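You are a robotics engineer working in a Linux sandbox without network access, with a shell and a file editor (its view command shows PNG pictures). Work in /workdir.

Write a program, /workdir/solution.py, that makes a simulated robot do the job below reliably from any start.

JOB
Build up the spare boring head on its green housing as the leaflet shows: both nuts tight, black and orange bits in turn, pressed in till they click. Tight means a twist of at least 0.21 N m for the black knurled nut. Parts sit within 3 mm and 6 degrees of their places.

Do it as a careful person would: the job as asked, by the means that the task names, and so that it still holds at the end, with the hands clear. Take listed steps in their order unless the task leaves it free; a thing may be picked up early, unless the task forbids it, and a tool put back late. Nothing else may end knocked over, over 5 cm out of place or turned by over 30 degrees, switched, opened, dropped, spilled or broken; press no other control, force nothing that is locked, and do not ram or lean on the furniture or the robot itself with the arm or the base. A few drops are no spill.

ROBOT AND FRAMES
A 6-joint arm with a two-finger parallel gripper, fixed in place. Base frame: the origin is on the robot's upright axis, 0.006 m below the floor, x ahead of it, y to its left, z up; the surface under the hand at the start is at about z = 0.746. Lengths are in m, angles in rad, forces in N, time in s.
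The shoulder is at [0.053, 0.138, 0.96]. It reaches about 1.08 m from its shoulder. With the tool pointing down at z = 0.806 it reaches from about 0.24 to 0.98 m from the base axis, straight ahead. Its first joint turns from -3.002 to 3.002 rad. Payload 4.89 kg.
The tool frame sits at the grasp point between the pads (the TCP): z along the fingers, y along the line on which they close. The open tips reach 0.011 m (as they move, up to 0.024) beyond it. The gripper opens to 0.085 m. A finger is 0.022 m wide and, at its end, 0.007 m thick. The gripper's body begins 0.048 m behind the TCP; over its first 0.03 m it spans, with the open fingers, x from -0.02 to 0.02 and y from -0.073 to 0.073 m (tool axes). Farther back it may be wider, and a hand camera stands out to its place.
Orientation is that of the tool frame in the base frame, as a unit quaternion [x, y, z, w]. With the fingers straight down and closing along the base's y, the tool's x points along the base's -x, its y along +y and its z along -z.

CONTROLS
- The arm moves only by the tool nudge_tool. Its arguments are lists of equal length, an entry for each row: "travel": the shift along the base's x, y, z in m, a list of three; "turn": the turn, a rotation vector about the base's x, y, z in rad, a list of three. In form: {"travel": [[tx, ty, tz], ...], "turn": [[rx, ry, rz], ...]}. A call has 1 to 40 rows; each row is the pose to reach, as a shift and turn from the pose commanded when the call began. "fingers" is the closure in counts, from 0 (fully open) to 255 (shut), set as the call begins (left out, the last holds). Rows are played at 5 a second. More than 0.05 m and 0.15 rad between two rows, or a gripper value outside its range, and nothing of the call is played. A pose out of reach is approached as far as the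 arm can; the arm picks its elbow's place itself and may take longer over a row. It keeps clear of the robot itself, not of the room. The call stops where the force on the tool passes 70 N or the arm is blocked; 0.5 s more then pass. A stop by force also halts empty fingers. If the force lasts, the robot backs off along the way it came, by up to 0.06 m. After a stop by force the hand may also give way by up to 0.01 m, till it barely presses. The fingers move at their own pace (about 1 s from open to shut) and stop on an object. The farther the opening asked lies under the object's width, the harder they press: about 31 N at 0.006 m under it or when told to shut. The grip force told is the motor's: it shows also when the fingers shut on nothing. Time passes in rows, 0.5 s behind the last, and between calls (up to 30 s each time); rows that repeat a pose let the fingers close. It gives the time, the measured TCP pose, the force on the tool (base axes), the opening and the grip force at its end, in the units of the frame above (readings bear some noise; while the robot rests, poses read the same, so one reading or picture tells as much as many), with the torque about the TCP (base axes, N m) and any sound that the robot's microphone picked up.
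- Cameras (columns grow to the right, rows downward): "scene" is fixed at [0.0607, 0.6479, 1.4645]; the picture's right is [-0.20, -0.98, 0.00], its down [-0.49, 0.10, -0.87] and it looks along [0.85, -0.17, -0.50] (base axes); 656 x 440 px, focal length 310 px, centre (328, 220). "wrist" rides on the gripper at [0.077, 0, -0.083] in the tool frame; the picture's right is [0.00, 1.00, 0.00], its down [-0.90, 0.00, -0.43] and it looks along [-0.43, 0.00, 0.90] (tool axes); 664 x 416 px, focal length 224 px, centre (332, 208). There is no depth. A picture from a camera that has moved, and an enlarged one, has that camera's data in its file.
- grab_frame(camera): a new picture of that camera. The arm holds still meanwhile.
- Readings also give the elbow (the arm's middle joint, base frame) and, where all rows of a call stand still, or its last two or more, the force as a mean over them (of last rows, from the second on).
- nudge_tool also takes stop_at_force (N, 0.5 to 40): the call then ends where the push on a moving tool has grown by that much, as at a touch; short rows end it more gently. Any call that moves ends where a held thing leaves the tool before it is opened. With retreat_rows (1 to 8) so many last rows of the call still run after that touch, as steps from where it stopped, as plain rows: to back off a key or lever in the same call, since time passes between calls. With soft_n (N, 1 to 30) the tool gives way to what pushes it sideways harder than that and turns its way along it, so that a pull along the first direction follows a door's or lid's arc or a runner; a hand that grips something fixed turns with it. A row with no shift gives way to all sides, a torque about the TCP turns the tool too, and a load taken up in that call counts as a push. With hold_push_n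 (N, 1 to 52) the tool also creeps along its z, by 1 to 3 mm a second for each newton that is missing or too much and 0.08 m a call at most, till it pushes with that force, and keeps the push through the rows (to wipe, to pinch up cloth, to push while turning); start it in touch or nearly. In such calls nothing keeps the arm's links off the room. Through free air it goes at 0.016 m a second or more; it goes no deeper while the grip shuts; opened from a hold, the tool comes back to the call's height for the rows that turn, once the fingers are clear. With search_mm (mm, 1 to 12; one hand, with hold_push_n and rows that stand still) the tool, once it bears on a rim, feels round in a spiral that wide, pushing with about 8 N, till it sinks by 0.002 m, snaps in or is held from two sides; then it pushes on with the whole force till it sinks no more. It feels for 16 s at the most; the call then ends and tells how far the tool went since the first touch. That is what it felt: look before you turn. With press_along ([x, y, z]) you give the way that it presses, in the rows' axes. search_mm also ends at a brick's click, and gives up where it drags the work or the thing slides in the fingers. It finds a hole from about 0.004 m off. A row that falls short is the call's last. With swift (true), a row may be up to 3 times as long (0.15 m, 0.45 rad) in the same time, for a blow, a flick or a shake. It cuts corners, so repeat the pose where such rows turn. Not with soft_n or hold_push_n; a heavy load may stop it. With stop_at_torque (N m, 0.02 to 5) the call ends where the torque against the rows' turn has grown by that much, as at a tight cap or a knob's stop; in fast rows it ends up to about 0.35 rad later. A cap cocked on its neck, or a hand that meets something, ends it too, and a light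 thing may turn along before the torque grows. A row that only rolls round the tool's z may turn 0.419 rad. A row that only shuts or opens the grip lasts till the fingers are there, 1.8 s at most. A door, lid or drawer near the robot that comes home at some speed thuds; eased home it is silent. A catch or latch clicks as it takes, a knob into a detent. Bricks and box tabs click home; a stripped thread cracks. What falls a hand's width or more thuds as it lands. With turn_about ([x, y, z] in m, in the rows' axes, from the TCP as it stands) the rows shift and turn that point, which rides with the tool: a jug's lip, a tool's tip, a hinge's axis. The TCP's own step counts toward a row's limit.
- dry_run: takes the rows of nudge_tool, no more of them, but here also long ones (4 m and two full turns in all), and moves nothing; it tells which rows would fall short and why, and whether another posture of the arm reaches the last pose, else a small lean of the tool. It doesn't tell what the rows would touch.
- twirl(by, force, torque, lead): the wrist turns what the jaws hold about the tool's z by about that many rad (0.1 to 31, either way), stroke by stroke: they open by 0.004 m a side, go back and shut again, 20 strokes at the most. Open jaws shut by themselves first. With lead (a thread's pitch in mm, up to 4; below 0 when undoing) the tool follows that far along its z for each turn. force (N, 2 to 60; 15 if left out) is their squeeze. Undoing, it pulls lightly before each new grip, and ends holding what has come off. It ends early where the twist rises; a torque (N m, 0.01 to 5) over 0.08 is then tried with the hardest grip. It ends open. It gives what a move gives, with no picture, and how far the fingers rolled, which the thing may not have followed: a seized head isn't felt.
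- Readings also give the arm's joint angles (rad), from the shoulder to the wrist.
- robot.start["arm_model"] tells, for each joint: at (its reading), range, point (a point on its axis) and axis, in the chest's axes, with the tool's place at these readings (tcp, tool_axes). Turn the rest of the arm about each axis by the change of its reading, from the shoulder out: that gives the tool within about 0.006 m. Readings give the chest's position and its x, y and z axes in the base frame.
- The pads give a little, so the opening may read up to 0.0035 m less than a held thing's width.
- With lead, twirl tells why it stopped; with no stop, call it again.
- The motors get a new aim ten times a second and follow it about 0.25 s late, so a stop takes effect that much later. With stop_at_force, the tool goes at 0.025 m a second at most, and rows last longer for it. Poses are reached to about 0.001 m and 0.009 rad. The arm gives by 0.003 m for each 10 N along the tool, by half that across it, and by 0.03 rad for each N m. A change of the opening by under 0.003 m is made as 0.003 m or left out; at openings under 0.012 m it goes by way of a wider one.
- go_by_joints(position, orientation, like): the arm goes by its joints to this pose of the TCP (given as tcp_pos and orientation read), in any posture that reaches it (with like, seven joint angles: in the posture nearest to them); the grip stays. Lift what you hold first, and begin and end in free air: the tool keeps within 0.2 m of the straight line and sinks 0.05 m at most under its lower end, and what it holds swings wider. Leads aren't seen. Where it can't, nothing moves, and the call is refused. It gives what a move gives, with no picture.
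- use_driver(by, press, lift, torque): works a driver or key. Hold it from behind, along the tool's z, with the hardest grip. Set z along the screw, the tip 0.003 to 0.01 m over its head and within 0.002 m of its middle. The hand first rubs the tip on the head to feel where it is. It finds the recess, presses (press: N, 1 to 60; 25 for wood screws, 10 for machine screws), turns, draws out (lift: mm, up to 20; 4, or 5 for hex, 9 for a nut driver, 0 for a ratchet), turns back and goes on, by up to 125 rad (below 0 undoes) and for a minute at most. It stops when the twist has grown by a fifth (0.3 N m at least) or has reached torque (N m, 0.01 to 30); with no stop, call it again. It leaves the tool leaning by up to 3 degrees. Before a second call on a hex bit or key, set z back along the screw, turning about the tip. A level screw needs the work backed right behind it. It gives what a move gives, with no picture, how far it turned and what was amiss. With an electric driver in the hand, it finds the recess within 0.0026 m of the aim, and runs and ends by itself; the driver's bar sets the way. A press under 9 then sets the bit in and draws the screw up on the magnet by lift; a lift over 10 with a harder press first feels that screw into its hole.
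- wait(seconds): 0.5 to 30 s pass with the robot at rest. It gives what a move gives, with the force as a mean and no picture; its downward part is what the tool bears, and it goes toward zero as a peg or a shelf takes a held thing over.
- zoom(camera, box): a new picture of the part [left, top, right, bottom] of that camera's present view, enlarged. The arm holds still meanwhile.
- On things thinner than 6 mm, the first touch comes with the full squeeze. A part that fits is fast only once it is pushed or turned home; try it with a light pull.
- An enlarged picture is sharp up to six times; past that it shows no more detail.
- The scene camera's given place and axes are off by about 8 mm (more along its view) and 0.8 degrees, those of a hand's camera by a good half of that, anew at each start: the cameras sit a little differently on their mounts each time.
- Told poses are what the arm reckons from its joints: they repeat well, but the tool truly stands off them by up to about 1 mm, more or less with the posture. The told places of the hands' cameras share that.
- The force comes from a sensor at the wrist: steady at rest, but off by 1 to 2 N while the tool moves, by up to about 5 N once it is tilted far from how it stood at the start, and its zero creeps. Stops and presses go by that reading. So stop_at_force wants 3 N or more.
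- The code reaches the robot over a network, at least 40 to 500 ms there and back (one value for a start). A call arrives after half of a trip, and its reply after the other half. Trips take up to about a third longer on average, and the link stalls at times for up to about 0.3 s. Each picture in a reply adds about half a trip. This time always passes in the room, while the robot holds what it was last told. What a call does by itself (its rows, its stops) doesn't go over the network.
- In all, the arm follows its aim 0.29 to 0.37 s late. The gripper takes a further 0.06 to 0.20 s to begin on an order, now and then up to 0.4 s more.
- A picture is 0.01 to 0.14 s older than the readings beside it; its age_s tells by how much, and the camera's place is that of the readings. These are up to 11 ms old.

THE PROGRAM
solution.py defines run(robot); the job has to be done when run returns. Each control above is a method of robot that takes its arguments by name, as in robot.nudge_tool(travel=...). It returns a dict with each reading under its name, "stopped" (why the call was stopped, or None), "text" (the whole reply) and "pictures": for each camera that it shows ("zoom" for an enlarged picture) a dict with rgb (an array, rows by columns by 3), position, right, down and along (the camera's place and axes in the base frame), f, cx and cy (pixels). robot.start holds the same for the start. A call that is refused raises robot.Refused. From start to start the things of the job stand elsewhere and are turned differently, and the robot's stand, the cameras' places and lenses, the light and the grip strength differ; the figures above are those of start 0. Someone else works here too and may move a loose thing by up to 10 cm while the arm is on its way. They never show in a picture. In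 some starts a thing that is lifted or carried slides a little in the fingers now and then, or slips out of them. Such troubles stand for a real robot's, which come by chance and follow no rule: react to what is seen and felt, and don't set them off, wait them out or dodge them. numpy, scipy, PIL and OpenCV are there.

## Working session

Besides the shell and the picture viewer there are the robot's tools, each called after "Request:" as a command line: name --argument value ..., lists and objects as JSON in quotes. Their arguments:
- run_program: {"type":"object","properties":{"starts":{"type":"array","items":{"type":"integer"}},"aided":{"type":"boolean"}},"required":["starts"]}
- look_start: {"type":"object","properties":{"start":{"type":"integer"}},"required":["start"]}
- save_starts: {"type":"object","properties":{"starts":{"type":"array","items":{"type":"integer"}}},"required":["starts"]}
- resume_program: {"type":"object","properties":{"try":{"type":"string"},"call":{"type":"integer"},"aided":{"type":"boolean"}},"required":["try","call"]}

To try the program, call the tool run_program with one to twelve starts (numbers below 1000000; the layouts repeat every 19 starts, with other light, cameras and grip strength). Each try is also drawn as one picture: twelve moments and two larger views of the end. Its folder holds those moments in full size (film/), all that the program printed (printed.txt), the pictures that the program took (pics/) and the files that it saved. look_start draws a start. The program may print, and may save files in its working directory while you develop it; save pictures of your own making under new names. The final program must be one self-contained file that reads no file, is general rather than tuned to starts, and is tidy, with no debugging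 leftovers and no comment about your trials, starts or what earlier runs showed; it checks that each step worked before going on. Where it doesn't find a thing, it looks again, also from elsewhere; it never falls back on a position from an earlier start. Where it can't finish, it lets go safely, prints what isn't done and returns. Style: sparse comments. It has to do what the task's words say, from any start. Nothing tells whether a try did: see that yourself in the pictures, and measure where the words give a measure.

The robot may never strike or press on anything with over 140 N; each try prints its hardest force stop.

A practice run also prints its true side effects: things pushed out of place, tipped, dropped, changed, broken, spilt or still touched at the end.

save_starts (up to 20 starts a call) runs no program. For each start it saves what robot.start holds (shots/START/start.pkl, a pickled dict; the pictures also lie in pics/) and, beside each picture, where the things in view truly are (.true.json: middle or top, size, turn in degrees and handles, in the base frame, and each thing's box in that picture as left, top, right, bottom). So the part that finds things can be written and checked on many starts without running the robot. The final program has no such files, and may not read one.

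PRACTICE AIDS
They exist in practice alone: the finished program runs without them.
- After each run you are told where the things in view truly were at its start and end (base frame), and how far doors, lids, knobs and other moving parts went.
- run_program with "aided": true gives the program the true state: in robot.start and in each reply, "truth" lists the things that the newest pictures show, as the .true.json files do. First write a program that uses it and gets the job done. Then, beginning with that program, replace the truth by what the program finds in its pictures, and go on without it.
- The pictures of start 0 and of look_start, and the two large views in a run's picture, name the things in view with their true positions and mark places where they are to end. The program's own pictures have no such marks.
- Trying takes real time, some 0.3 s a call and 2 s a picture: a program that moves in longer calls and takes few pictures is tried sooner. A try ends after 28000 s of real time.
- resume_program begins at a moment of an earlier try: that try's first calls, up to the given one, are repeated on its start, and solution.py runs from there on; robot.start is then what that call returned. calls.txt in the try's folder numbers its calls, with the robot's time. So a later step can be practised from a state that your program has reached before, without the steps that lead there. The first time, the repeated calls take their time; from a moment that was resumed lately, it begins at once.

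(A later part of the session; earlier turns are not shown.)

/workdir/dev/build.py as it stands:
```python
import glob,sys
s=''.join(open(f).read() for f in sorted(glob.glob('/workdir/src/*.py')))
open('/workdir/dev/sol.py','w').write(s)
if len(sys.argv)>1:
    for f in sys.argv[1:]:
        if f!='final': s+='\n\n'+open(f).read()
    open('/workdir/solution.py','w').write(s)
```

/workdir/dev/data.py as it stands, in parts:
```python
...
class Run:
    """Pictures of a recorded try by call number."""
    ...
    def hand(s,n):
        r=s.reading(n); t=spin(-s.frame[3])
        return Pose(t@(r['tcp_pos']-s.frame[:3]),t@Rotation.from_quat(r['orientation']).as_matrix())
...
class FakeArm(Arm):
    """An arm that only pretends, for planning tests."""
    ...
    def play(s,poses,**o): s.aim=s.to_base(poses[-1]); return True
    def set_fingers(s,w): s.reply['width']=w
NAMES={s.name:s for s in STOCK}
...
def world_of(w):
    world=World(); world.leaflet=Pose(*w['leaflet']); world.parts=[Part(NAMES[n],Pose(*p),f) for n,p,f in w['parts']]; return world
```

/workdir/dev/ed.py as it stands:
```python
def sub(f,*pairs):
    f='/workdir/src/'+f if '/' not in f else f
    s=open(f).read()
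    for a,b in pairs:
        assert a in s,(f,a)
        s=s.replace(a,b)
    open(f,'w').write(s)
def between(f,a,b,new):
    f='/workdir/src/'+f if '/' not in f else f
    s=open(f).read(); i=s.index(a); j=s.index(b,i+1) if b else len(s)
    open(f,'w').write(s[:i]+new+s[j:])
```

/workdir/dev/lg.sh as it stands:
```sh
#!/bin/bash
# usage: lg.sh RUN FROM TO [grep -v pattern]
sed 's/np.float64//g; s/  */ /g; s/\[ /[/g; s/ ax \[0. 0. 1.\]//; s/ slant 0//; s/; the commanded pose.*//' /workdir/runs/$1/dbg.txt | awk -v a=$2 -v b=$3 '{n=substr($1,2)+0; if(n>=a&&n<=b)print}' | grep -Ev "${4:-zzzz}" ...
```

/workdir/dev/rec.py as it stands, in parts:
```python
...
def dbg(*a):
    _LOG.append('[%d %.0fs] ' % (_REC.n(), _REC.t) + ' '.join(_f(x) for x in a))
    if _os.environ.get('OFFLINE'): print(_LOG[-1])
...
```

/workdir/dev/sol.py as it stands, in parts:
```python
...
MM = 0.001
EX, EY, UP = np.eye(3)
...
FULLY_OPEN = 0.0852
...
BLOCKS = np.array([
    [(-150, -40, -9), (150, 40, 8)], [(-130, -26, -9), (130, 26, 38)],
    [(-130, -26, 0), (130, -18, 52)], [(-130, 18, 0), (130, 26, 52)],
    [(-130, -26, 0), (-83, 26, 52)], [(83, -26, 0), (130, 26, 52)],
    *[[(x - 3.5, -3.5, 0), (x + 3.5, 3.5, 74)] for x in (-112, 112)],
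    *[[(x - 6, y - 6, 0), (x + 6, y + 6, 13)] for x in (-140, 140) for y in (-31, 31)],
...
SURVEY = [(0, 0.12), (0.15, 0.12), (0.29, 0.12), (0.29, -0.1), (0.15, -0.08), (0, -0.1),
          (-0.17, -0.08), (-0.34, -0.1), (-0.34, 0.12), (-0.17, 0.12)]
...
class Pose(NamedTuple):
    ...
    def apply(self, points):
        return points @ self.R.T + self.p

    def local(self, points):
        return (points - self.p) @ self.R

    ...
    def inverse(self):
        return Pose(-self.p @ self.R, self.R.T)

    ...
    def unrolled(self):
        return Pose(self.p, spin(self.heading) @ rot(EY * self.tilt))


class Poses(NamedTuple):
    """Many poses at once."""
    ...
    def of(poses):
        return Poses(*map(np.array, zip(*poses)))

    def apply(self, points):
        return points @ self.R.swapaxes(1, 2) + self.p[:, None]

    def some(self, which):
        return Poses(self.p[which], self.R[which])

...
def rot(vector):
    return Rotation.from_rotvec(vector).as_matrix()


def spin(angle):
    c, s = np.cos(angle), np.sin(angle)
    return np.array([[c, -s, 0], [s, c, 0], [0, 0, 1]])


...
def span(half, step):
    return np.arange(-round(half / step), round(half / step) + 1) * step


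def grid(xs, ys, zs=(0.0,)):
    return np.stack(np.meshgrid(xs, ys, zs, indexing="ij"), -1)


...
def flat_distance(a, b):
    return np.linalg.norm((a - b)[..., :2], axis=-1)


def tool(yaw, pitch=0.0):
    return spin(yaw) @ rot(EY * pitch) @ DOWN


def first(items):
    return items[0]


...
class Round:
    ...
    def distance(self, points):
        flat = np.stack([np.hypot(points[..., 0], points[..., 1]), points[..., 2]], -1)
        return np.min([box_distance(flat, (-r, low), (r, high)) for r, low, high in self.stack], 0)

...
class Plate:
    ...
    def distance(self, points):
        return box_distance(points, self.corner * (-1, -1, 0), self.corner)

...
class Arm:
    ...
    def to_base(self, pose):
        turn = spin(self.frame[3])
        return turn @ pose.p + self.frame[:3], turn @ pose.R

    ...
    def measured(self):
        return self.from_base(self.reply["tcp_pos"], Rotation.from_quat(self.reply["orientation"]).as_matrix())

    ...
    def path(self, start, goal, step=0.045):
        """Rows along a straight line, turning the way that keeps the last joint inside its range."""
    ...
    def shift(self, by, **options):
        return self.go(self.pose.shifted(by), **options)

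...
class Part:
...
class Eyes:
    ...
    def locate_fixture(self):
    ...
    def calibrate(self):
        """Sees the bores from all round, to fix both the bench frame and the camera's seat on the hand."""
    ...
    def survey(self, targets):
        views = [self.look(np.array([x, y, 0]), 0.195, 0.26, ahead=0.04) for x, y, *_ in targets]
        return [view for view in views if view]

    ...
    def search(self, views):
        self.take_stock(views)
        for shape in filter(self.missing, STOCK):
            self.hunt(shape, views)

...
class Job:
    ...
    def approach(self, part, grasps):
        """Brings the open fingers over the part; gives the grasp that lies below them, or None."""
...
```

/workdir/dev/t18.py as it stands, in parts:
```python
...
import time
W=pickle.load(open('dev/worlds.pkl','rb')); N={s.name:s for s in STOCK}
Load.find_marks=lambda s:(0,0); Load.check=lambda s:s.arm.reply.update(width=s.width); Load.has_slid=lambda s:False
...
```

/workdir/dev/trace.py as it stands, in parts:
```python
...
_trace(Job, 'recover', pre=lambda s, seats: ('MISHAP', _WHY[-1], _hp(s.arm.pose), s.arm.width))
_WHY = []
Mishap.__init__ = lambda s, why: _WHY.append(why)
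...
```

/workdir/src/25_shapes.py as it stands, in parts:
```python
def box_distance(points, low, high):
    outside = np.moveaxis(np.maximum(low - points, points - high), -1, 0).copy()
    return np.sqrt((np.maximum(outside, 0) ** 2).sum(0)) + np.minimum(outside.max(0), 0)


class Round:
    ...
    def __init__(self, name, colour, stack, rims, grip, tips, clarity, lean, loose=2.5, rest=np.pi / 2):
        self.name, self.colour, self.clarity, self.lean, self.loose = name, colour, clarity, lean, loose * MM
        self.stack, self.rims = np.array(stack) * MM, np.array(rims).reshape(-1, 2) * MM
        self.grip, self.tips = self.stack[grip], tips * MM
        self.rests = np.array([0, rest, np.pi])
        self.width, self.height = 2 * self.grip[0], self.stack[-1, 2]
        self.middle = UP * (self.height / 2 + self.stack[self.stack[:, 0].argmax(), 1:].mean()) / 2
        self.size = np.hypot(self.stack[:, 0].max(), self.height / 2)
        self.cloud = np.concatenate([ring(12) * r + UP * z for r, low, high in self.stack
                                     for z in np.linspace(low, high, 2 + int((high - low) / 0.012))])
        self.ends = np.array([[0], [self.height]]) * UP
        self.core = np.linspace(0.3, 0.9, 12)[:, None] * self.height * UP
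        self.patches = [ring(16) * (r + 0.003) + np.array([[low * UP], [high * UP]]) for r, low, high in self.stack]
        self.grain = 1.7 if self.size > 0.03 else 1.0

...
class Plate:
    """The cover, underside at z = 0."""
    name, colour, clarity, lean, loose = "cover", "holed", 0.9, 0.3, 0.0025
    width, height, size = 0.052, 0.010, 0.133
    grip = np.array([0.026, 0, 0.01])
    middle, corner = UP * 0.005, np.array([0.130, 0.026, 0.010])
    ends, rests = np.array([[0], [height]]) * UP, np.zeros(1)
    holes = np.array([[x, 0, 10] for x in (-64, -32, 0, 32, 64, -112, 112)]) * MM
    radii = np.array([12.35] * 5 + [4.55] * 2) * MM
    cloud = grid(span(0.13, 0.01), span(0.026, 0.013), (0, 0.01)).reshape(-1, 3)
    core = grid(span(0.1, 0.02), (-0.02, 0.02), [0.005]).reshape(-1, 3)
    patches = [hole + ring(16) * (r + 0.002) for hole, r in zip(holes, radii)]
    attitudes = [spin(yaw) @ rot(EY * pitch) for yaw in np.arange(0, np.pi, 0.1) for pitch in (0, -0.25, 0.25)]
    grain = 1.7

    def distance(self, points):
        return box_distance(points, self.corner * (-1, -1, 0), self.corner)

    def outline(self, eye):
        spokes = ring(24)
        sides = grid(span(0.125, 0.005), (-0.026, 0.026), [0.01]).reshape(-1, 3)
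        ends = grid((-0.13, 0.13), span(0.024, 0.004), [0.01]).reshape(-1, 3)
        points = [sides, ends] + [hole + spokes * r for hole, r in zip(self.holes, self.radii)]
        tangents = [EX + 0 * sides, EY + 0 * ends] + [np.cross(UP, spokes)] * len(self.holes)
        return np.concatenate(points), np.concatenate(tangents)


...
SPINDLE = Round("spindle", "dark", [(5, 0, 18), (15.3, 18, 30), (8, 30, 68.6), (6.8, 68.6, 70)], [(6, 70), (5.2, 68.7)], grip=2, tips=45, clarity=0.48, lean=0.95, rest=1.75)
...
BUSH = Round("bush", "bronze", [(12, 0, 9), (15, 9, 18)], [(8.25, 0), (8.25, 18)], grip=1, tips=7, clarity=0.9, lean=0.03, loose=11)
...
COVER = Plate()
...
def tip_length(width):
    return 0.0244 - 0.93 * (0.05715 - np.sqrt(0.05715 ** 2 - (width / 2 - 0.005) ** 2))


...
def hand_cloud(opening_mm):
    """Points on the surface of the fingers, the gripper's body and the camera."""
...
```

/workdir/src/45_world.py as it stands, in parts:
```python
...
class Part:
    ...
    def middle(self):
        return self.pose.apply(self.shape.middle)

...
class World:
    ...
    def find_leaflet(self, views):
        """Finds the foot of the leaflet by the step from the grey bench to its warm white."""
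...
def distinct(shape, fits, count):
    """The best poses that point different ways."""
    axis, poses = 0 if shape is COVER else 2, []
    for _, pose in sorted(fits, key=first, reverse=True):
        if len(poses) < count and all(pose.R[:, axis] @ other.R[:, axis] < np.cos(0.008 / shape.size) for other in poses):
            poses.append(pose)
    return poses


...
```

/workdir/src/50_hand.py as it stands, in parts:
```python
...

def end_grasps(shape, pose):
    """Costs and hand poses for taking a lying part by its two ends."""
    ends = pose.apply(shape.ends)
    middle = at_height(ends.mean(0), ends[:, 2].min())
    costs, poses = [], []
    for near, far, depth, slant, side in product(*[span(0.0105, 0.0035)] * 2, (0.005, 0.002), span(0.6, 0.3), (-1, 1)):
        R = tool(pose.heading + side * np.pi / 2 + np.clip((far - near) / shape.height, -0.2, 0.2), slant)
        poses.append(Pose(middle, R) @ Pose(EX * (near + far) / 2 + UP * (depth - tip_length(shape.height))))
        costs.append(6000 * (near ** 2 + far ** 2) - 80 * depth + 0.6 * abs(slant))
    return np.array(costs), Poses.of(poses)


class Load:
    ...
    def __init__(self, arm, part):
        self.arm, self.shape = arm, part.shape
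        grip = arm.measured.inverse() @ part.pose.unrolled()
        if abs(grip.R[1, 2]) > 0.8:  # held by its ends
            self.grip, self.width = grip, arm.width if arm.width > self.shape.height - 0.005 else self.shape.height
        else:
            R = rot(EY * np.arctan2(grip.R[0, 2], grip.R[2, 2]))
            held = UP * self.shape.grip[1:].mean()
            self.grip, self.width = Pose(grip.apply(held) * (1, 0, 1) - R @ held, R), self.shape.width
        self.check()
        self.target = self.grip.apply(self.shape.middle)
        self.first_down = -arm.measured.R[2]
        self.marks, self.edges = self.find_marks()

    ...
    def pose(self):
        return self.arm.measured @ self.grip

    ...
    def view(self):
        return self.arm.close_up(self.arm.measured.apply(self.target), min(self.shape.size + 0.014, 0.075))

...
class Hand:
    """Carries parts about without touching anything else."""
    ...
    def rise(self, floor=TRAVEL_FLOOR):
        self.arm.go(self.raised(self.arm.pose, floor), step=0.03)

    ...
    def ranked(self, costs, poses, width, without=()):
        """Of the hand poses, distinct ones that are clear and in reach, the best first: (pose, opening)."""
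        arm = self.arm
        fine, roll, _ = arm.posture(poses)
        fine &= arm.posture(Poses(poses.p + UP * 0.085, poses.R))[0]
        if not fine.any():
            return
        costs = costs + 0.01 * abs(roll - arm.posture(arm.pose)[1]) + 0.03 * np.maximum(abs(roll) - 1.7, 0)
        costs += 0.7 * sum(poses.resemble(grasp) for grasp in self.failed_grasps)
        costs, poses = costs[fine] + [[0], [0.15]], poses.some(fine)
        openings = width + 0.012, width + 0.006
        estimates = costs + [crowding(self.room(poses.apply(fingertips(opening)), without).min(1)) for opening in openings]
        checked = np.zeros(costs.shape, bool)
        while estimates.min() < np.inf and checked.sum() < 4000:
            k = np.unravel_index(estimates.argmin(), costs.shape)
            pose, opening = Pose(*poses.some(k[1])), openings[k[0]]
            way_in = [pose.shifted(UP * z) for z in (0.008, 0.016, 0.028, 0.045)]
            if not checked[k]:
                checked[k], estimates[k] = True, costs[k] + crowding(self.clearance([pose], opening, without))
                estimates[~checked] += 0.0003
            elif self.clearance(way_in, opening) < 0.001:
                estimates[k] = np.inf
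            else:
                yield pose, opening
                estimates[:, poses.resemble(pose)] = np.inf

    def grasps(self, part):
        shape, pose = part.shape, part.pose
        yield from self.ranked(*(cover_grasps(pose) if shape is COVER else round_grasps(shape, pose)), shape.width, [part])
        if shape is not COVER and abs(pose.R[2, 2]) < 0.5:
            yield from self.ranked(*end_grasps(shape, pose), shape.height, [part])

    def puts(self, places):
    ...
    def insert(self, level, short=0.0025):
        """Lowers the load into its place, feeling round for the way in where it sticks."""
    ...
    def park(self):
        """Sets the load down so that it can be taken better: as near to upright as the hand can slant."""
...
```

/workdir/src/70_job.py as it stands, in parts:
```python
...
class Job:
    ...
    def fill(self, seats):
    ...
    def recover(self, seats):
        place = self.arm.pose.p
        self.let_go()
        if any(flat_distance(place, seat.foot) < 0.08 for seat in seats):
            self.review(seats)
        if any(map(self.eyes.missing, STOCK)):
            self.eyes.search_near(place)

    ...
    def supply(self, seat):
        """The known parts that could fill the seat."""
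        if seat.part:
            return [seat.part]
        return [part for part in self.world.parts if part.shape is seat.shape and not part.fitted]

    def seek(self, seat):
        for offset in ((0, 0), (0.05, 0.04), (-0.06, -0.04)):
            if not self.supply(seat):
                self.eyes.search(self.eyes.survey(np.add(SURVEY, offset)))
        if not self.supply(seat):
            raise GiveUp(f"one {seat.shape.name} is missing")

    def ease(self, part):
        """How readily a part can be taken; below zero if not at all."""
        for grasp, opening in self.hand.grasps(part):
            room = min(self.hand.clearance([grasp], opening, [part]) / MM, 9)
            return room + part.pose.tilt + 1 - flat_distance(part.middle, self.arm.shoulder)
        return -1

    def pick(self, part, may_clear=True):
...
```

View /workdir/a.png

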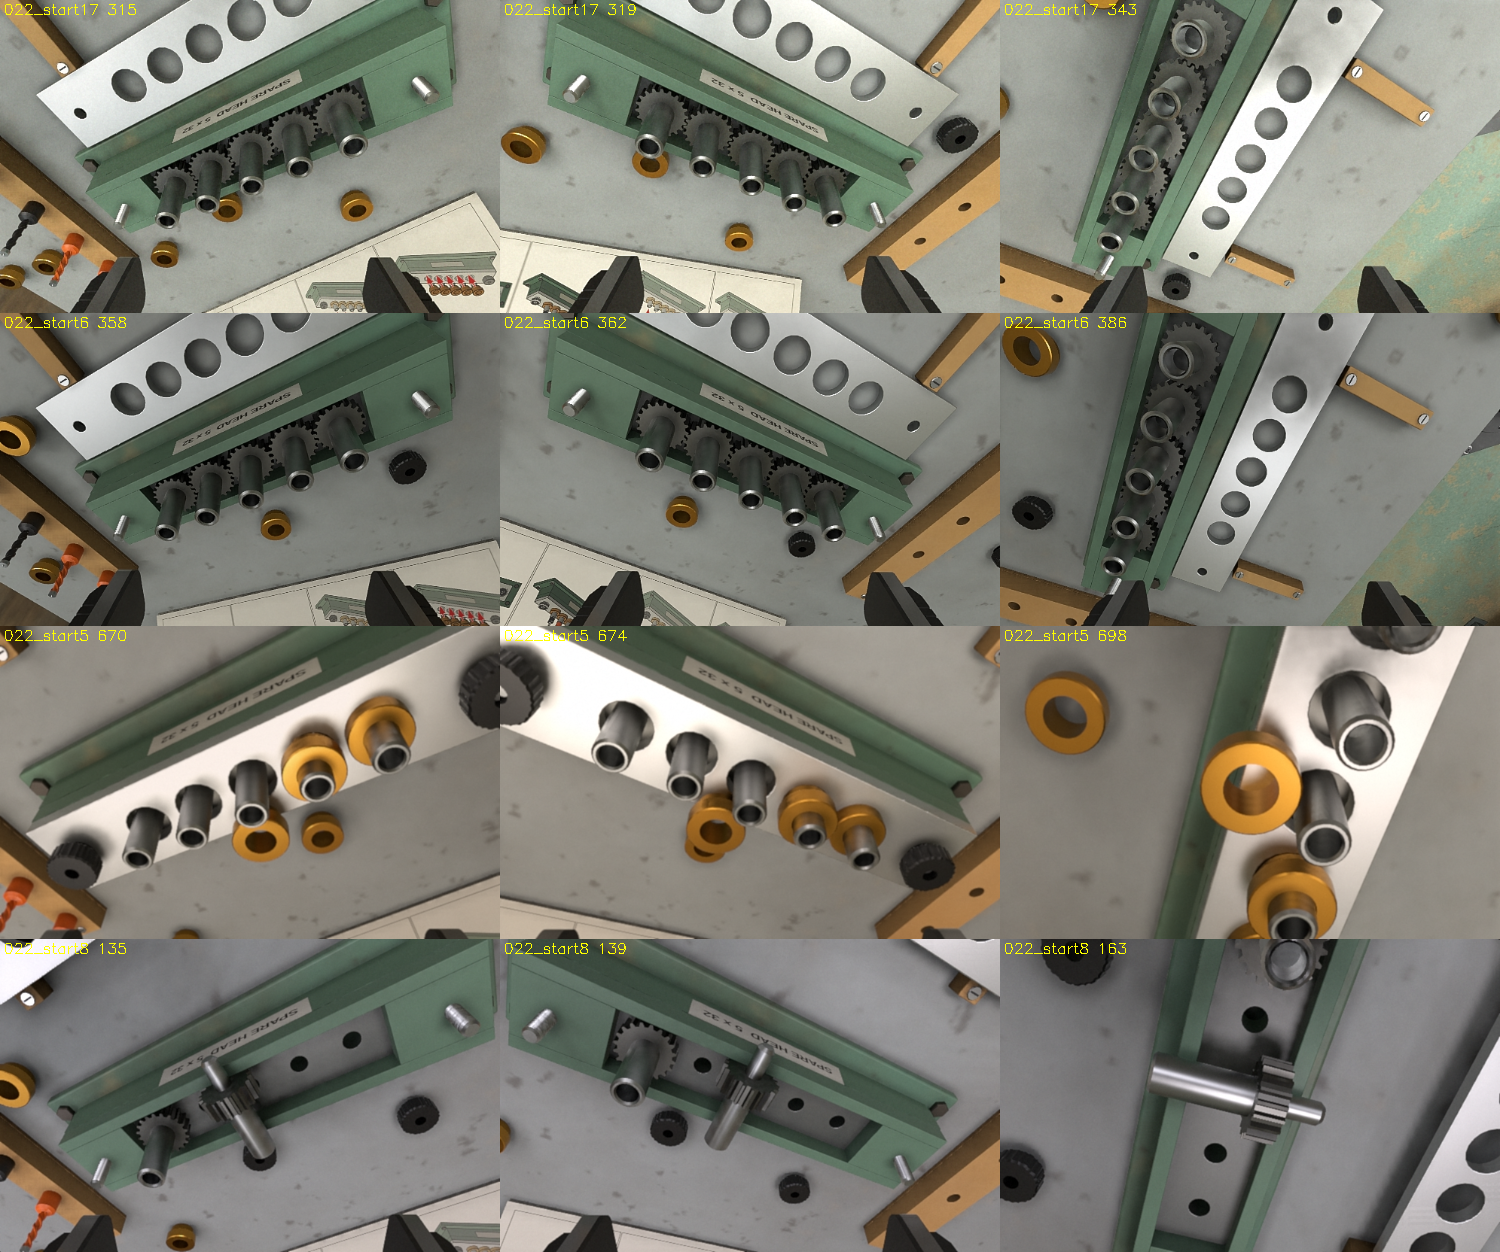

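```bash
cd /workdir && cat src/20_geom.py; cat dev/exp4.py
```

```text
class GiveUp(Exception):
    pass


class Mishap(Exception):
    """Something went wrong that another attempt may put right."""


class Pose(NamedTuple):
    p: np.ndarray
    R: np.ndarray = np.eye(3)

    def apply(self, points):
        return points @ self.R.T + self.p

    def local(self, points):
        return (points - self.p) @ self.R

    def shifted(self, by):
        return Pose(self.p + by, self.R)

    def inverse(self):
        return Pose(-self.p @ self.R, self.R.T)

    def __matmul__(self, other):
        return Pose(self.apply(other.p), self.R @ other.R)

    @property
    def tilt(self):
        return np.arccos(np.clip(self.R[2, 2], -1, 1))

    @property
    def heading(self):
        return np.arctan2(self.R[1, 2], self.R[0, 2])

    def unrolled(self):
        return Pose(self.p, spin(self.heading) @ rot(EY * self.tilt))


class Poses(NamedTuple):
    """Many poses at once."""
    p: np.ndarray
    R: np.ndarray

    @staticmethod
    def of(poses):
        return Poses(*map(np.array, zip(*poses)))

    def apply(self, points):
        return points @ self.R.swapaxes(1, 2) + self.p[:, None]

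    def some(self, which):
        return Poses(self.p[which], self.R[which])

    def resemble(self, pose):
        return (abs(self.p - pose.p).max(1) < 0.02) & (abs(self.R - pose.R).max((1, 2)) < 0.2)


def dot(a, b):
    return (a * b).sum(-1)


def wrap(angle):
    return (angle + np.pi) % (2 * np.pi) - np.pi


def unit(v):
    return v / np.maximum(np.linalg.norm(v, axis=-1, keepdims=True), 1e-12)


def rot(vector):
    return Rotation.from_rotvec(vector).as_matrix()


def spin(angle):
    c, s = np.cos(angle), np.sin(angle)
    return np.array([[c, -s, 0], [s, c, 0], [0, 0, 1]])


def rotvec(matrix):
    return Rotation.from_matrix(matrix).as_rotvec()


def swing(a, b):
    """The shortest turn that takes direction a to direction b, as a rotation vector."""
    normal = np.cross(a, b)
    return unit(normal) * np.arctan2(np.linalg.norm(normal), a @ b)


def pointing(axis):
    return rot(swing(UP, unit(axis + 1e-9)))


@lru_cache(maxsize=None)
def ring(n):
    angle = (np.arange(n) + 0.5)[:, None] * 2 * np.pi / n
    return np.cos(angle) * EX + np.sin(angle) * EY


def span(half, step):
    return np.arange(-round(half / step), round(half / step) + 1) * step


def grid(xs, ys, zs=(0.0,)):
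    return np.stack(np.meshgrid(xs, ys, zs, indexing="ij"), -1)


def at_height(p, z):
    return np.array([p[0], p[1], z])


def flat_distance(a, b):
    return np.linalg.norm((a - b)[..., :2], axis=-1)


def tool(yaw, pitch=0.0):
    return spin(yaw) @ rot(EY * pitch) @ DOWN


def first(items):
    return items[0]

# development only: lays parts on their sides and takes them by their ends, off centre
_g0, _e0 = Hand.grasps, end_grasps
MODE = [None]
def _grasps(s, part):
    if MODE[0] == 'slant':
        c, P = round_grasps(part.shape, part.pose); k = abs(P.R[:, 2, 2] + .707) < .03
        return s.ranked(c[k], P.some(k), part.shape.width, [part])
    if MODE[0] == 'ends':
        c, P = _e0(part.shape, part.pose)
        off = abs(np.einsum('ni,ni->n', part.pose.apply(part.shape.ends).mean(0) - P.p, P.R[:, :, 0]))
        k = off > (.0095 if _os.getcwd().endswith('0') else .005)
        return s.ranked(c[k], P.some(k), part.shape.height, [part])
    return _g0(s, part)
Hand.grasps = _grasps
def _build(s):
    s.eyes.locate_fixture(); s.eyes.calibrate(); views = s.eyes.survey(SURVEY); s.world.find_leaflet(views); s.eyes.search(views)
    for shape in (BLACK_BIT, SPINDLE, BUSH, NUT, ORANGE_BIT):
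        try:
            MODE[0] = 'slant'; part = s.next_loose(shape); s.pick(part); assert s.hand.lay_down(1, False); part = s.hand.release(); s.hand.rise()
            MODE[0] = 'ends'; s.pick(part); part = s.hand.park(); MODE[0] = None; s.eyes.refind(part); print(shape.name, 'ok')
        except Mishap as e:
            print(shape.name, MODE, e); MODE[0] = None; s.recover(s.steps[0])
Job.build = _build
```

```bash
cd /workdir && cat > /tmp/e2.py <<'EOF'
import sys; sys.path.insert(0,'dev')
from ed import sub, between
sub('src/25_shapes.py',
("        self.width, self.height = 2 * self.grip[0], self.stack[-1, 2]\n",
 "        self.width, self.height = 2 * self.grip[0], self.stack[-1, 2]\n        self.long_axis, self.long_grip = 2, self.height\n"),
("    width, height, size = 0.052, 0.010, 0.133\n", "    width, height, size = 0.052, 0.010, 0.133\n    long_axis, long_grip = 0, 0.041\n"))
sub('src/45_world.py', ("axis, poses = 0 if shape is COVER else 2, []", "axis, poses = shape.long_axis, []"))
sub('src/50_hand.py',
("def end_grasps(shape, pose):", '''def hole_grasps(pose):
    """Costs and hand poses for taking the cover with the fingertips' corners in two of its holes."""
    poses = []
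    for side, slant in product((-1, 1), repeat=2):
        R = tool(side * np.pi / 2, slant * np.pi / 4)
        poses.append(pose @ Pose(UP * 0.002 - R @ (-0.011 * slant, 0, tip_length(COVER.long_grip)), R))
    return np.zeros(4), Poses.of(poses)


def end_grasps(shape, pose):'''),
("""        grip = arm.measured.inverse() @ part.pose.unrolled()
        if abs(grip.R[1, 2]) > 0.8:  # held by its ends
            self.grip, self.width = grip, arm.width if arm.width > self.shape.height - 0.005 else self.shape.height
""", """        grip, length = arm.measured.inverse() @ part.pose, self.shape.long_grip
        if abs(grip.R[1, self.shape.long_axis]) > 0.8:
            self.grip = grip if self.shape is COVER else arm.measured.inverse() @ part.pose.unrolled()
            self.width = arm.width if arm.width > length - 0.005 else length
"""),
("""        if shape is not COVER and abs(pose.R[2, 2]) < 0.5:
            yield from self.ranked(*end_grasps(shape, pose), shape.height, [part])
""", """        if abs(pose.R[2, shape.long_axis]) < 0.5:
            yield from self.ranked(*(hole_grasps(pose) if shape is COVER else end_grasps(shape, pose)), shape.long_grip, [part])
"""),
("for z in (0.008, 0.016, 0.028, 0.045)]", "for z in (0.01, 0.018, 0.029, 0.045)]"))
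sub('src/70_job.py',
('''        """How readily a part can be taken; below zero if not at all."""''', '''        """How readily a part can be taken; below zero if not at all. What lies on the housing comes first."""'''),
("""            return room + part.pose.tilt + 1 - flat_distance(part.middle, self.arm.shoulder)""",
"""            on_housing = box_distance(part.middle[:2], *BLOCKS[0, :, :2]) < 0
            return room + part.pose.tilt + 20 * on_housing + 1 - flat_distance(part.middle, self.arm.shoulder)"""))
EOF
python3 /tmp/e2.py; cat > dev/exp5.py <<'EOF'
# development only: takes the cover by its holes, from the rails and from where it falls
_g0 = Hand.grasps
MODE = [None]
Hand.grasps = lambda s, part: s.ranked(*hole_grasps(part.pose), COVER.long_grip, [part]) if MODE[0] else _g0(s, part)
_rng = np.random.default_rng()
def _build(s):
    s.eyes.locate_fixture(); s.eyes.calibrate(); views = s.eyes.survey(SURVEY); s.world.find_leaflet(views); s.eyes.search(views)
    s.fill(s.steps[0])
    seat = s.steps[1][0]
    MODE[0] = 1; s.pick(s.supply(seat)[0]); s.hand.rise(); s.arm.view('scene'); s.hand.park(); MODE[0] = None; print('holes ok')
    for y in _rng.permutation([-.088, -.072, -.058, -.042, -.022, -.005]) + _rng.uniform(-.007, .007, 6):
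        for attempt in range(6):
            try:
                if attempt: s.recover([seat])
                s.seek(seat); part, seat.part = s.supply(seat)[0], None
                s.pick(part)
                if s.hand.load.lean > .3: s.pick(s.hand.park())
                break
            except Mishap as e: print('  ', e)
        else: return
        s.hand.rise(.105); s.arm.shift(np.r_[_rng.normal(0, .002), y, .105] - s.hand.load.pose.p)
        dbg('DROPPING', s.hand.load.pose)
        s.arm.play([s.arm.pose] * 4, fingers=int(255 * (1 - .057 / FULLY_OPEN))); s.arm.set_fingers(0); s.hand.load = None
        s.recover([seat]); print('dropped at %.0f ->' % (y * 1000), [p.pose for p in s.supply(seat)])
    s.fill([seat])
Job.build = _build
EOF
python3 dev/build.py dev/rec.py dev/trace.py dev/exp5.py; cat > dev/t32.py <<'EOF'
import sys; sys.path.insert(0,'/workdir/dev')
from data import *
for n,c in (('022_start17',343),('022_start6',386),('022_start5',711),('022_start8',163)):
    r=Run('runs/'+n); w=[x[2] for x in r.notes if x[1]=='world' and x[0]<=c][-1]
    sol.Arm=lambda robot: FakeArm(r.frame)
    j=Job(None); W=world_of(w); j.world.parts=W.parts; j.world.leaflet=W.leaflet
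    sh={'022_start5':BUSH,'022_start8':SPINDLE}.get(n,COVER)
    for p in j.world.parts:
        if p.shape is sh and not p.fitted: print(n,np.round(p.pose.p*1000),round(j.ease(p),1))
    if sh is COVER:
        p=[p for p in j.world.parts if p.shape is sh][0]
        for g,o in j.hand.grasps(p): print('   ',np.round(g.p*1000,1),np.round(g.R[:,2],2),o,p.pose.local(g.apply(hand_cloud(45)))[:,2].min())
EOF
python3 dev/t32.py; python3 dev/build.py dev/rec.py dev/trace.py dev/exp5.py
```

```text
022_start17 [  1. -67.  -0.] 9.4
    [  1.  -74.8  25.5] [ 0.    0.7  -0.71] 0.053000000000000005 0.002396683725263697
    [  1.  -74.8  25.5] [ 0.    0.7  -0.71] 0.053000000000000005 0.002396683725263697
022_start6 [  3. -67.  -0.] 9.4
    [  2.5 -74.5  25.6] [ 0.    0.69 -0.72] 0.053000000000000005 0.002396683725263699
    [  2.5 -74.5  25.6] [ 0.    0.69 -0.72] 0.053000000000000005 0.002396683725263699
022_start5 [-10.  92.   0.] 9.3
022_start5 [154. 168.   0.] 9.3
022_start5 [ 7. 23. 63.] 24.3
022_start8 [-291.  -13.    0.] 9.2
022_start8 [-397.  -25.    0.] 9.2
022_start8 [-321.  -76.    0.] 9.3
022_start8 [  8. -36.  57.] 27.1
```

Request:
run_program --starts '[17,6,13,10]' --aided true

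```text
start 17: the program ran to its end; ended at 375 s after 281 calls; force stops 0; side effects: none; picture: runs/023_start17/film.png
truly, at the start (base frame, m): geared spindle middle [0.542, 0.714, 0.781], turned 109.0 degrees; geared spindle middle [0.415, 0.455, 0.781], turned 121.0 degrees; geared spindle middle [0.645, 0.465, 0.781], turned -50.0 degrees; geared spindle middle [0.502, 0.604, 0.781], turned 45.0 degrees; geared spindle middle [0.621, 0.635, 0.781], turned 62.0 degrees; head cover middle [0.482, 0.306, 0.767], turned -90.0 degrees; bronze bush middle [0.663, 0.022, 0.756], turned 162.0 degrees; bronze bush middle [0.68, 0.246, 0.756], turned -161.0 degrees; bronze bush middle [0.712, 0.149, 0.756], turned -47.0 degrees; bronze bush middle [0.662, -0.042, 0.756], turned 41.0 degrees; bronze bush middle [0.737, 0.357, 0.756], turned -142.0 degrees; black knurled nut middle [0.545, 0.462, 0.755], turned -40.0 degrees; black knurled nut middle [0.756, 0.581, 0.755], turned 43.0 degrees; black boring bit middle [0.495, 0.096, 0.788], turned -90.0 degrees; orange boring bit middle [0.639, 0.096, 0.788], turned -90.0 degrees; black boring bit middle [0.543, 0.096, 0.788], turned -90.0 degrees
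truly, at the end (base frame, m): geared spindle middle [0.612, 0.37, 0.801], turned 81.0 degrees; geared spindle middle [0.611, 0.241, 0.801], turned 101.0 degrees; geared spindle middle [0.611, 0.274, 0.801], turned -20.0 degrees; geared spindle middle [0.612, 0.305, 0.801], turned 10.0 degrees; geared spindle middle [0.611, 0.338, 0.801], turned 38.0 degrees; head cover middle [0.552, 0.301, 0.757], turned -90.0 degrees; bronze bush middle [0.663, 0.022, 0.756], turned 162.0 degrees; bronze bush middle [0.68, 0.246, 0.756], turned -161.0 degrees; bronze bush middle [0.712, 0.149, 0.756], turned -47.0 degrees; bronze bush middle [0.662, -0.042, 0.756], turned 41.0 degrees; bronze bush middle [0.737, 0.357, 0.756], turned -142.0 degrees; black knurled nut middle [0.545, 0.462, 0.755], turned -40.0 degrees; black knurled nut middle [0.756, 0.581, 0.755], turned 43.0 degrees; black boring bit middle [0.495, 0.096, 0.788], turned -90.0 degrees; orange boring bit middle [0.639, 0.096, 0.788], turned -90.0 degrees; black boring bit middle [0.543, 0.096, 0.788], turned -90.0 degrees
holes ok
Traceback (most recent call last):
  File "solution.py", line 1768, in run
    _run(_REC)
    ~~~~^^^^^^
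  File "solution.py", line 1701, in run
    job.build()
    ~~~~~~~~~^^
  File "solution.py", line 1850, in _build
    s.recover([seat]); print('dropped at %.0f ->' % (y * 1000), [p.pose for p in s.supply(seat)])
    ~~~~~~~~~^^^^^^^^
  File "solution.py", line 1780, in g
    if pre: dbg('>', name, *pre(self, *a, **k))
                            ~~~^^^^^^^^^^^^^^^
  File "solution.py", line 1811, in <lambda>
    _trace(Job, 'recover', pre=lambda s, seats: ('MISHAP', _WHY[-1], _hp(s.arm.pose), s.arm.width))
                                                           ~~~~^^^^
IndexError: list index out of range

/workdir/runs/023_start17 calls 281 time 374.9 cpu 15

start 6: the program ran to its end; ended at 1052 s after 719 calls; force stops 0; side effects: none; picture: runs/023_start6/film.png
truly, at the start (base frame, m): geared spindle middle [0.826, 0.529, 0.775], turned -51.0 degrees; geared spindle middle [0.658, 0.677, 0.775], turned -143.0 degrees; geared spindle middle [0.782, 0.335, 0.775], turned -45.0 degrees; geared spindle middle [0.595, 0.317, 0.775], turned 11.0 degrees; geared spindle middle [0.729, 0.616, 0.775], turned 86.0 degrees; head cover middle [0.531, 0.287, 0.761], turned -90.0 degrees; bronze bush middle [0.575, 0.122, 0.749], turned 145.0 degrees; bronze bush middle [0.486, 0.112, 0.749], turned 37.0 degrees; bronze bush middle [0.76, 0.266, 0.749], turned -43.0 degrees; bronze bush middle [0.709, 0.002, 0.749], turned 75.0 degrees; bronze bush middle [0.64, -0.044, 0.749], turned 144.0 degrees; black knurled nut middle [0.662, 0.608, 0.748], turned -77.0 degrees; black knurled nut middle [0.749, 0.394, 0.748], turned -24.0 degrees; black boring bit middle [0.544, 0.077, 0.782], turned -90.0 degrees; orange boring bit middle [0.688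, 0.077, 0.782], turned -90.0 degrees; black boring bit middle [0.592, 0.077, 0.782], turned -90.0 degrees
truly, at the end (base frame, m): geared spindle middle [0.662, 0.351, 0.795], turned 7.0 degrees; geared spindle middle [0.661, 0.287, 0.795], turned 177.0 degrees; geared spindle middle [0.661, 0.255, 0.795], turned -94.0 degrees; geared spindle middle [0.661, 0.223, 0.795], turned 6.0 degrees; geared spindle middle [0.661, 0.319, 0.795], turned 47.0 degrees; head cover middle [0.602, 0.289, 0.751], turned -91.0 degrees; bronze bush middle [0.58, -0.012, 0.749], turned 130.0 degrees; bronze bush middle [0.486, 0.112, 0.749], turned 37.0 degrees; bronze bush middle [0.76, 0.266, 0.749], turned -43.0 degrees; bronze bush middle [0.709, 0.002, 0.749], turned 75.0 degrees; bronze bush middle [0.64, -0.044, 0.749], turned 144.0 degrees; black knurled nut middle [0.662, 0.608, 0.748], turned -77.0 degrees; black knurled nut middle [0.749, 0.394, 0.748], turned -24.0 degrees; black boring bit middle [0.544, 0.077, 0.782], turned -90.0 degrees; orange boring bit middle [0.688, 0.077, 0.782], turned -90.0 degrees; black boring bit middle [0.592, 0.077, 0.782], turned -90.0 degrees
Trying again: the spindle isn't properly in the fingers.
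holes ok
dropped at -23 -> [Pose(p=array([-0.00121187, -0.06921028,  0.00798418]), R=array([[ 0.9999978 , -0.00192743,  0.0008266 ],
       [ 0.00157246,  0.94988879,  0.3125841 ],
       [-0.00138766, -0.31258211,  0.94988973]]))]
dropped at -55 -> [Pose(p=array([-0.00111309, -0.06777405,  0.0136405 ]), R=array([[ 0.99501669, -0.09969465, -0.00166166],
       [ 0.09927507,  0.98900158,  0.10963726],
       [-0.00928686, -0.10925587,  0.99397028]]))]
dropped at -88 -> [Pose(p=array([-0.00135375, -0.05743099,  0.00603866]), R=array([[ 0.9999575 ,  0.00921289, -0.00033641],
       [-0.00902667,  0.9710245 , -0.23880941],
       [-0.00187346,  0.2388023 ,  0.9710664 ]]))]
   the hand can't get at the cover
   the hand can't get at the cover
   the hand can't get at the cover
   the hand can't get at the cover
   the hand can't get at the cover
   the hand can't get at the cover
Not fitted: 1 x cover, 2 x nut, 5 x bush, 3 x black bit, 2 x orange bit
/workdir/runs/023_start6 calls 719 time 1051.9 cpu 280

start 13: the program ran to its end; ended at 340 s after 281 calls; force stops 0; side effects: none; picture: runs/023_start13/film.png
truly, at the start (base frame, m): geared spindle middle [0.48, 0.552, 0.777], turned -33.0 degrees; geared spindle middle [0.366, 0.338, 0.777], turned -102.0 degrees; geared spindle middle [0.55, 0.572, 0.777], turned -103.0 degrees; geared spindle middle [0.444, 0.631, 0.777], turned -177.0 degrees; geared spindle middle [0.633, 0.572, 0.777], turned -28.0 degrees; head cover middle [0.433, 0.255, 0.763], turned -92.0 degrees; bronze bush middle [0.646, 0.17, 0.752], turned -80.0 degrees; bronze bush middle [0.708, -0.04, 0.752], turned 71.0 degrees; bronze bush middle [0.661, 0.093, 0.752], turned -108.0 degrees; bronze bush middle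 [0.658, 0.232, 0.752], turned 38.0 degrees; bronze bush middle [0.426, -0.03, 0.752], turned -93.0 degrees; black knurled nut middle [0.386, 0.452, 0.751], turned -158.0 degrees; black knurled nut middle [0.698, 0.339, 0.751], turned 104.0 degrees; black boring bit middle [0.441, 0.045, 0.784], turned -92.0 degrees; orange boring bit middle [0.585, 0.041, 0.784], turned -92.0 degrees; black boring bit middle [0.489, 0.043, 0.784], turned -92.0 degrees
truly, at the end (base frame, m): geared spindle middle [0.562, 0.22, 0.797], turned -113.0 degrees; geared spindle middle [0.562, 0.188, 0.797], turned -128.0 degrees; geared spindle middle [0.564, 0.284, 0.797], turned -130.0 degrees; geared spindle middle [0.564, 0.251, 0.797], turned 142.0 degrees; geared spindle middle [0.565, 0.315, 0.797], turned -47.0 degrees; head cover middle [0.496, 0.253, 0.747], turned -92.0 degrees; bronze bush middle [0.646, 0.17, 0.752], turned -80.0 degrees; bronze bush middle [0.708, -0.04, 0.752], turned 71.0 degrees; bronze bush middle [0.661, 0.093, 0.752], turned -108.0 degrees; bronze bush middle [0.658, 0.232, 0.752], turned 38.0 degrees; bronze bush middle [0.426, -0.03, 0.752], turned -93.0 degrees; black knurled nut middle [0.386, 0.452, 0.751], turned -158.0 degrees; black knurled nut middle [0.698, 0.339, 0.751], turned 104.0 degrees; black boring bit middle [0.441, 0.045, 0.784], turned -92.0 degrees; orange boring bit middle [0.585, 0.041, 0.784], turned -92.0 degrees; black boring bit middle [0.489, 0.043, 0.784], turned -92.0 degrees
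holes ok
Traceback (most recent call last):
  File "solution.py", line 1768, in run
    _run(_REC)
    ~~~~^^^^^^
  File "solution.py", line 1701, in run
    job.build()
    ~~~~~~~~~^^
  File "solution.py", line 1850, in _build
    s.recover([seat]); print('dropped at %.0f ->' % (y * 1000), [p.pose for p in s.supply(seat)])
    ~~~~~~~~~^^^^^^^^
  File "solution.py", line 1780, in g
    if pre: dbg('>', name, *pre(self, *a, **k))
                            ~~~^^^^^^^^^^^^^^^
  File "solution.py", line 1811, in <lambda>
    _trace(Job, 'recover', pre=lambda s, seats: ('MISHAP', _WHY[-1], _hp(s.arm.pose), s.arm.width))
                                                           ~~~~^^^^
IndexError: list index out of range

/workdir/runs/023_start13 calls 281 time 340.2 cpu 15

start 10: the program ran to its end; ended at 286 s after 285 calls; force stops 0; side effects: none; picture: runs/023_start10/film.png
truly, at the start (base frame, m): geared spindle middle [0.519, 0.313, 0.785], turned 131.0 degrees; geared spindle middle [0.769, 0.34, 0.785], turned 79.0 degrees; geared spindle middle [0.836, 0.556, 0.785], turned -148.0 degrees; geared spindle middle [0.758, 0.216, 0.785], turned -15.0 degrees; geared spindle middle [0.835, 0.339, 0.785], turned 117.0 degrees; head cover middle [0.581, 0.262, 0.771], turned -90.0 degrees; bronze bush middle [0.679, -0.092, 0.759], turned -2.0 degrees; bronze bush middle [0.518, -0.069, 0.759], turned 47.0 degrees; bronze bush middle [0.658, 0.0, 0.759], turned -64.0 degrees; bronze bush middle [0.861, 0.103, 0.759], turned -40.0 degrees; bronze bush middle [0.861, 0.044, 0.759], turned 68.0 degrees; black knurled nut middle [0.612, 0.54, 0.758], turned -101.0 degrees; black knurled nut middle [0.65, 0.329, 0.758], turned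 161.0 degrees; black boring bit middle [0.594, 0.052, 0.792], turned -90.0 degrees; orange boring bit middle [0.738, 0.051, 0.792], turned -90.0 degrees; black boring bit middle [0.642, 0.052, 0.792], turned -90.0 degrees
truly, at the end (base frame, m): geared spindle middle [0.711, 0.197, 0.805], turned 116.0 degrees; geared spindle middle [0.711, 0.326, 0.805], turned 78.0 degrees; geared spindle middle [0.712, 0.293, 0.805], turned -132.0 degrees; geared spindle middle [0.711, 0.229, 0.805], turned 45.0 degrees; geared spindle middle [0.711, 0.261, 0.805], turned 108.0 degrees; head cover middle [0.656, 0.257, 0.77], turned -91.0 degrees; bronze bush middle [0.679, -0.092, 0.759], turned -2.0 degrees; bronze bush middle [0.518, -0.069, 0.759], turned 47.0 degrees; bronze bush middle [0.658, 0.0, 0.759], turned -64.0 degrees; bronze bush middle [0.861, 0.103, 0.759], turned -40.0 degrees; bronze bush middle [0.861, 0.044, 0.759], turned 68.0 degrees; black knurled nut middle [0.612, 0.54, 0.758], turned -101.0 degrees; black knurled nut middle [0.648, 0.323, 0.758], turned 163.0 degrees; black boring bit middle [0.594, 0.052, 0.792], turned -90.0 degrees; orange boring bit middle [0.738, 0.051, 0.792], turned -90.0 degrees; black boring bit middle [0.642, 0.052, 0.792], turned -90.0 degrees
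holes ok
Traceback (most recent call last):
  File "solution.py", line 1768, in run
    _run(_REC)
    ~~~~^^^^^^
  File "solution.py", line 1701, in run
    job.build()
    ~~~~~~~~~^^
  File "solution.py", line 1850, in _build
    s.recover([seat]); print('dropped at %.0f ->' % (y * 1000), [p.pose for p in s.supply(seat)])
    ~~~~~~~~~^^^^^^^^
  File "solution.py", line 1780, in g
    if pre: dbg('>', name, *pre(self, *a, **k))
                            ~~~^^^^^^^^^^^^^^^
  File "solution.py", line 1811, in <lambda>
    _trace(Job, 'recover', pre=lambda s, seats: ('MISHAP', _WHY[-1], _hp(s.arm.pose), s.arm.width))
                                                           ~~~~^^^^
IndexError: list index out of range

/workdir/runs/023_start10 calls 285 time 285.7 cpu 15
```

```bash
cd /workdir && sed -i "s/^_WHY = \[\]/_WHY = ['']/" dev/trace.py && python3 - <<'EOF'
import sys; sys.path.insert(0,'dev')
from ed import sub
sub('src/50_hand.py',("""    poses = []
    for side, slant in product((-1, 1), repeat=2):
        R = tool(side * np.pi / 2, slant * np.pi / 4)
        poses.append(pose @ Pose(UP * 0.002 - R @ (-0.011 * slant, 0, tip_length(COVER.long_grip)), R))
    return np.zeros(4), Poses.of(poses)
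""","""    costs, poses = [], []
    for side, slant in product((-1, 1), (-1.02, -0.78, -0.55, 0.55, 0.78, 1.02)):
        R, corner = tool(0, slant), (-0.011 * np.sign(slant), 0, tip_length(COVER.long_grip))
        dipped = Pose(UP * 0.002 - EX * 0.008 / np.tan(2 * slant) - R @ corner, R)
        poses.append(pose @ Pose(np.zeros(3), spin(side * np.pi / 2)) @ dipped)
        costs.append(abs(np.cos(2 * slant)))
    return np.array(costs), Poses.of(poses)
"""))
EOF
cat > dev/t33.py <<'EOF'
import sys; sys.path.insert(0,'/workdir/dev')
from data import *
c,P=hole_grasps(Pose(np.zeros(3)))
tip=tip_length(.041); pad=grid(span(.011,.0002),[0],tip-np.arange(0,.03,.0002)).reshape(-1,3)
for k in range(6):
    q=Pose(*P.some(k)).apply(pad); q=q[q[:,2]<.01]; print(np.round([q[:,1].min(),q[:,1].max(),q[:,2].min()],4))
W=pickle.load(open('dev/worlds.pkl','rb'))
for k in W:
    sol.Arm=lambda robot: FakeArm(W[k][0])
    j=Job(None); j.world.leaflet=Pose(*W[k][1]); base=[Part(NAMES[n],Pose(*p)) for n,p in W[k][2] if n not in('cover','spindle')]+[Part(SPINDLE,Pose(s.foot),True) for s in j.steps[0]]
    row=[]
    for y,z,roll in ((-67,0,0),(-57.4,6,14),(-69,8,-18),(-68,13.6,-6),(-52,15,35),(-85,16,0),(70,0,0),(57,6,-14),(0,90,0)):
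        p=Part(COVER,Pose(np.array([0,y,z])*MM,rot(EX*np.radians(roll))))
        j.world.parts=[b for b in base if b.fitted or COVER.distance(p.pose.local(b.pose.apply(b.shape.cloud))).min()>0]+[p]
        j.arm.aim=j.arm.to_base(Pose(np.array([0,-.05,.2]),tool(1.57)))
        g=j.approach(p,j.hand.grasps(p)); row.append('  --  ' if g is None else '%s%3.0f  '%('h' if j.hand.opening<.055 else 's',np.degrees(np.pi-g.tilt)))
    print(k,*row)
EOF
python3 dev/t33.py; bash dev/lg.sh 023_start6 330 560 | grep -E "DROP|inspect|take 0|take 1|confirm|park|recover" | cut -c1-170
```

```text
[-0.0008  0.017   0.002 ]
[-0.008   0.0078  0.002 ]
[-0.017   0.0007  0.002 ]
[-0.0007  0.017   0.002 ]
[-0.0078  0.008   0.002 ]
[-0.017   0.0008  0.002 ]
0 h 45   h 46   h 27   h 39   h 10   s  0   h 32   h 18   s  0  
1 h 45   h 46   h 27   h 39   h 10   s  0     --   h 18   s  0  
2 h 45   h 46   h 27   h 39   h 10   s  0     --   h 18   s  0  
3 h 45   h 46   h 27   h 39   h 10   s  0     --     --   s  0  
4 h 45   h 46   h 27   h 39   h 10   s  0   h 32   h 18   s  0  
5 h 45   h 46   h 27   h 39   h 10   s  0   h 32     --   s  0  
6 h 45   h 46   h 27   h 39   h 10   s  0   h 32   h 18   s  0  
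7 h 45   h 46   h 27   h 39   h 10   s  0     --   h 18   s  0  
8 h 45   h 46   h 27   h 39   h 10   s  0   h 32   h 46   s  0  
9 h 45   h 46   h 27   h 39   h 10   s  0   h 32     --   s  0  
10 h 45   h 46   h 27   h 39   h 10   s  0     --     --   s  0  
11 h 45   h 46   h 27   h 39   h 10   s  0   h 32   h 46   s  0  
12 h 45   h 59   h 27   h 39   h 10   s  0   h 32   h 46   s  0  
13 h 45   h 46   h 27   h 39   h 10   s  0   h 32   h 18   s  0  
14 h 45   h 46   h 27   h 39   h 10   s  0   h 32     --   s  0  
15 h 45   h 46   h 27   h 39   h 10   s  0     --   h 18   s  0  
[346 434s] inspect cover [-0.0013 -0.0675 0.0123] 1.0 ([-1.2 -69.2 8. ] ax [0.001 0.313 0.95 ]) {'cover': 1}
[351 444s] confirm ([-1.2 -69.2 8. ] ax [0.001 0.313 0.95 ]) [1. 0.84]
[360 456s] take 0.84 [-1.2 -69.2 8. ] ([-1.2 -68.9 34.8] yaw 90 slant 27) clear 16.6 w 0.0393 grip [12.4 -0.2 23.5] lean 45
[375 473s] park ([-0.2 -130. 17.2] ax [0.001 0.003 1. ])
[380 480s] confirm ([-0.5 -129.9 16. ]) [0.84 0.95]
[389 492s] take 0.95 [-0.5 -129.9 16. ] ([-0.5 -129.9 39.2] yaw -180) clear 18.0 w 0.0519 grip [0.2 -0. 24.2] lean 0
[391 494s] DROPPING ([-2.5 -54.2 104.5] ax [-0.001 -0.004 1. ])
[393 498s] > recover MISHAP the spindle isn't properly in the fingers ([-2.9 -54.8 129.2] yaw -180) 0.0
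[428 561s] inspect cover [-0.0011 -0.0669 0.0177] 1.07 ([-1.1 -67.8 13.6] ax [-0.002 0.11 0.994]) {'cover': 1}
[433 571s] confirm ([-1.1 -67.8 13.6] ax [-0.002 0.11 0.994]) [0.27 0.91]
[442 583s] take 0.91 [-1.1 -67.8 13.6] ([-0.4 -72.9 40. ] yaw 96 slant 39) clear 18.0 w 0.0393 grip [12.2 -0.1 23.6] lean 45
[457 600s] park ([0. -129.6 16.8] ax [-0.002 -0.003 1. ])
[462 607s] confirm ([-0.1 -129.8 16. ]) [0.91 0.96]
[471 618s] take 0.96 [-0.1 -129.8 16. ] ([-0.1 -129.8 39.2] yaw 180) clear 18.0 w 0.0519 grip [-0.5 0. 22.9] lean 0
[473 621s] DROPPING ([-1.9 -87.3 104.2] ax [-0. -0.001 1. ])
[475 625s] > recover MISHAP the spindle isn't properly in the fingers ([-1.2 -87.3 127.5] yaw 180) 0.0
[502 677s] inspect cover [-0.0017 -0.0582 0.01 ] 1.09 ([-1.4 -57.4 6. ] ax [-0. -0.239 0.971]) {'cover': 1}
[507 685s] confirm ([164.8 -85.1 0. ]) [1.09 0.55]
[516 697s] take 0.55 [164.8 -85.1 0. ] ([164.8 -85.1 30.6] yaw 180) clear 15.9 w 0.0297 grip [0.1 -0. 30.6] lean 0
[531 715s] park ([299.5 -80.2 -0.2] ax [0. 0.003 1. ])
[544 732s] inspect cover [-0.0014 -0.0586 0.0109] 1.09 ([-1.4 -57.4 5.7] ax [0. -0.236 0.972]) {'cover': 1}
[544 732s] > recover MISHAP the hand can't get at the cover ([4.7 -55.9 177.6] yaw -156 slant 6) 0.0852
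```

```bash
cd /workdir && sed -i 's|UP \* 0.002 - EX \* 0.008 / np.tan|UP * 0.002 + EX * 0.008 / np.tan|' src/50_hand.py && python3 dev/t33.py | head -12; python3 dev/build.py dev/rec.py dev/trace.py dev/exp5.py
```

```text
[-0.0089  0.0089  0.002 ]
[-0.0079  0.008   0.002 ]
[-0.0089  0.0089  0.002 ]
[-0.0089  0.0089  0.002 ]
[-0.008   0.0079  0.002 ]
[-0.0089  0.0089  0.002 ]
0 h 45   h 46   h 27   h 39   h 10   s  0     --   h 18   s  0  
1 h 45   h 46   h 27   h 39   h 10   s  0     --   h 18   s  0  
2 h 45   h 46   h 27   h 39   h 10   s  0     --   h 18   s  0  
3 h 45   h 46   h 27   h 39   h 10   s  0     --   h 18   s  0  
4 h 45   h 46   h 27   h 39   h 10   s  0   h 32   h 18   s  0  
5 h 45   h 46   h 27   h 39   h 10   s  0   h 32   h 18   s  0  
```

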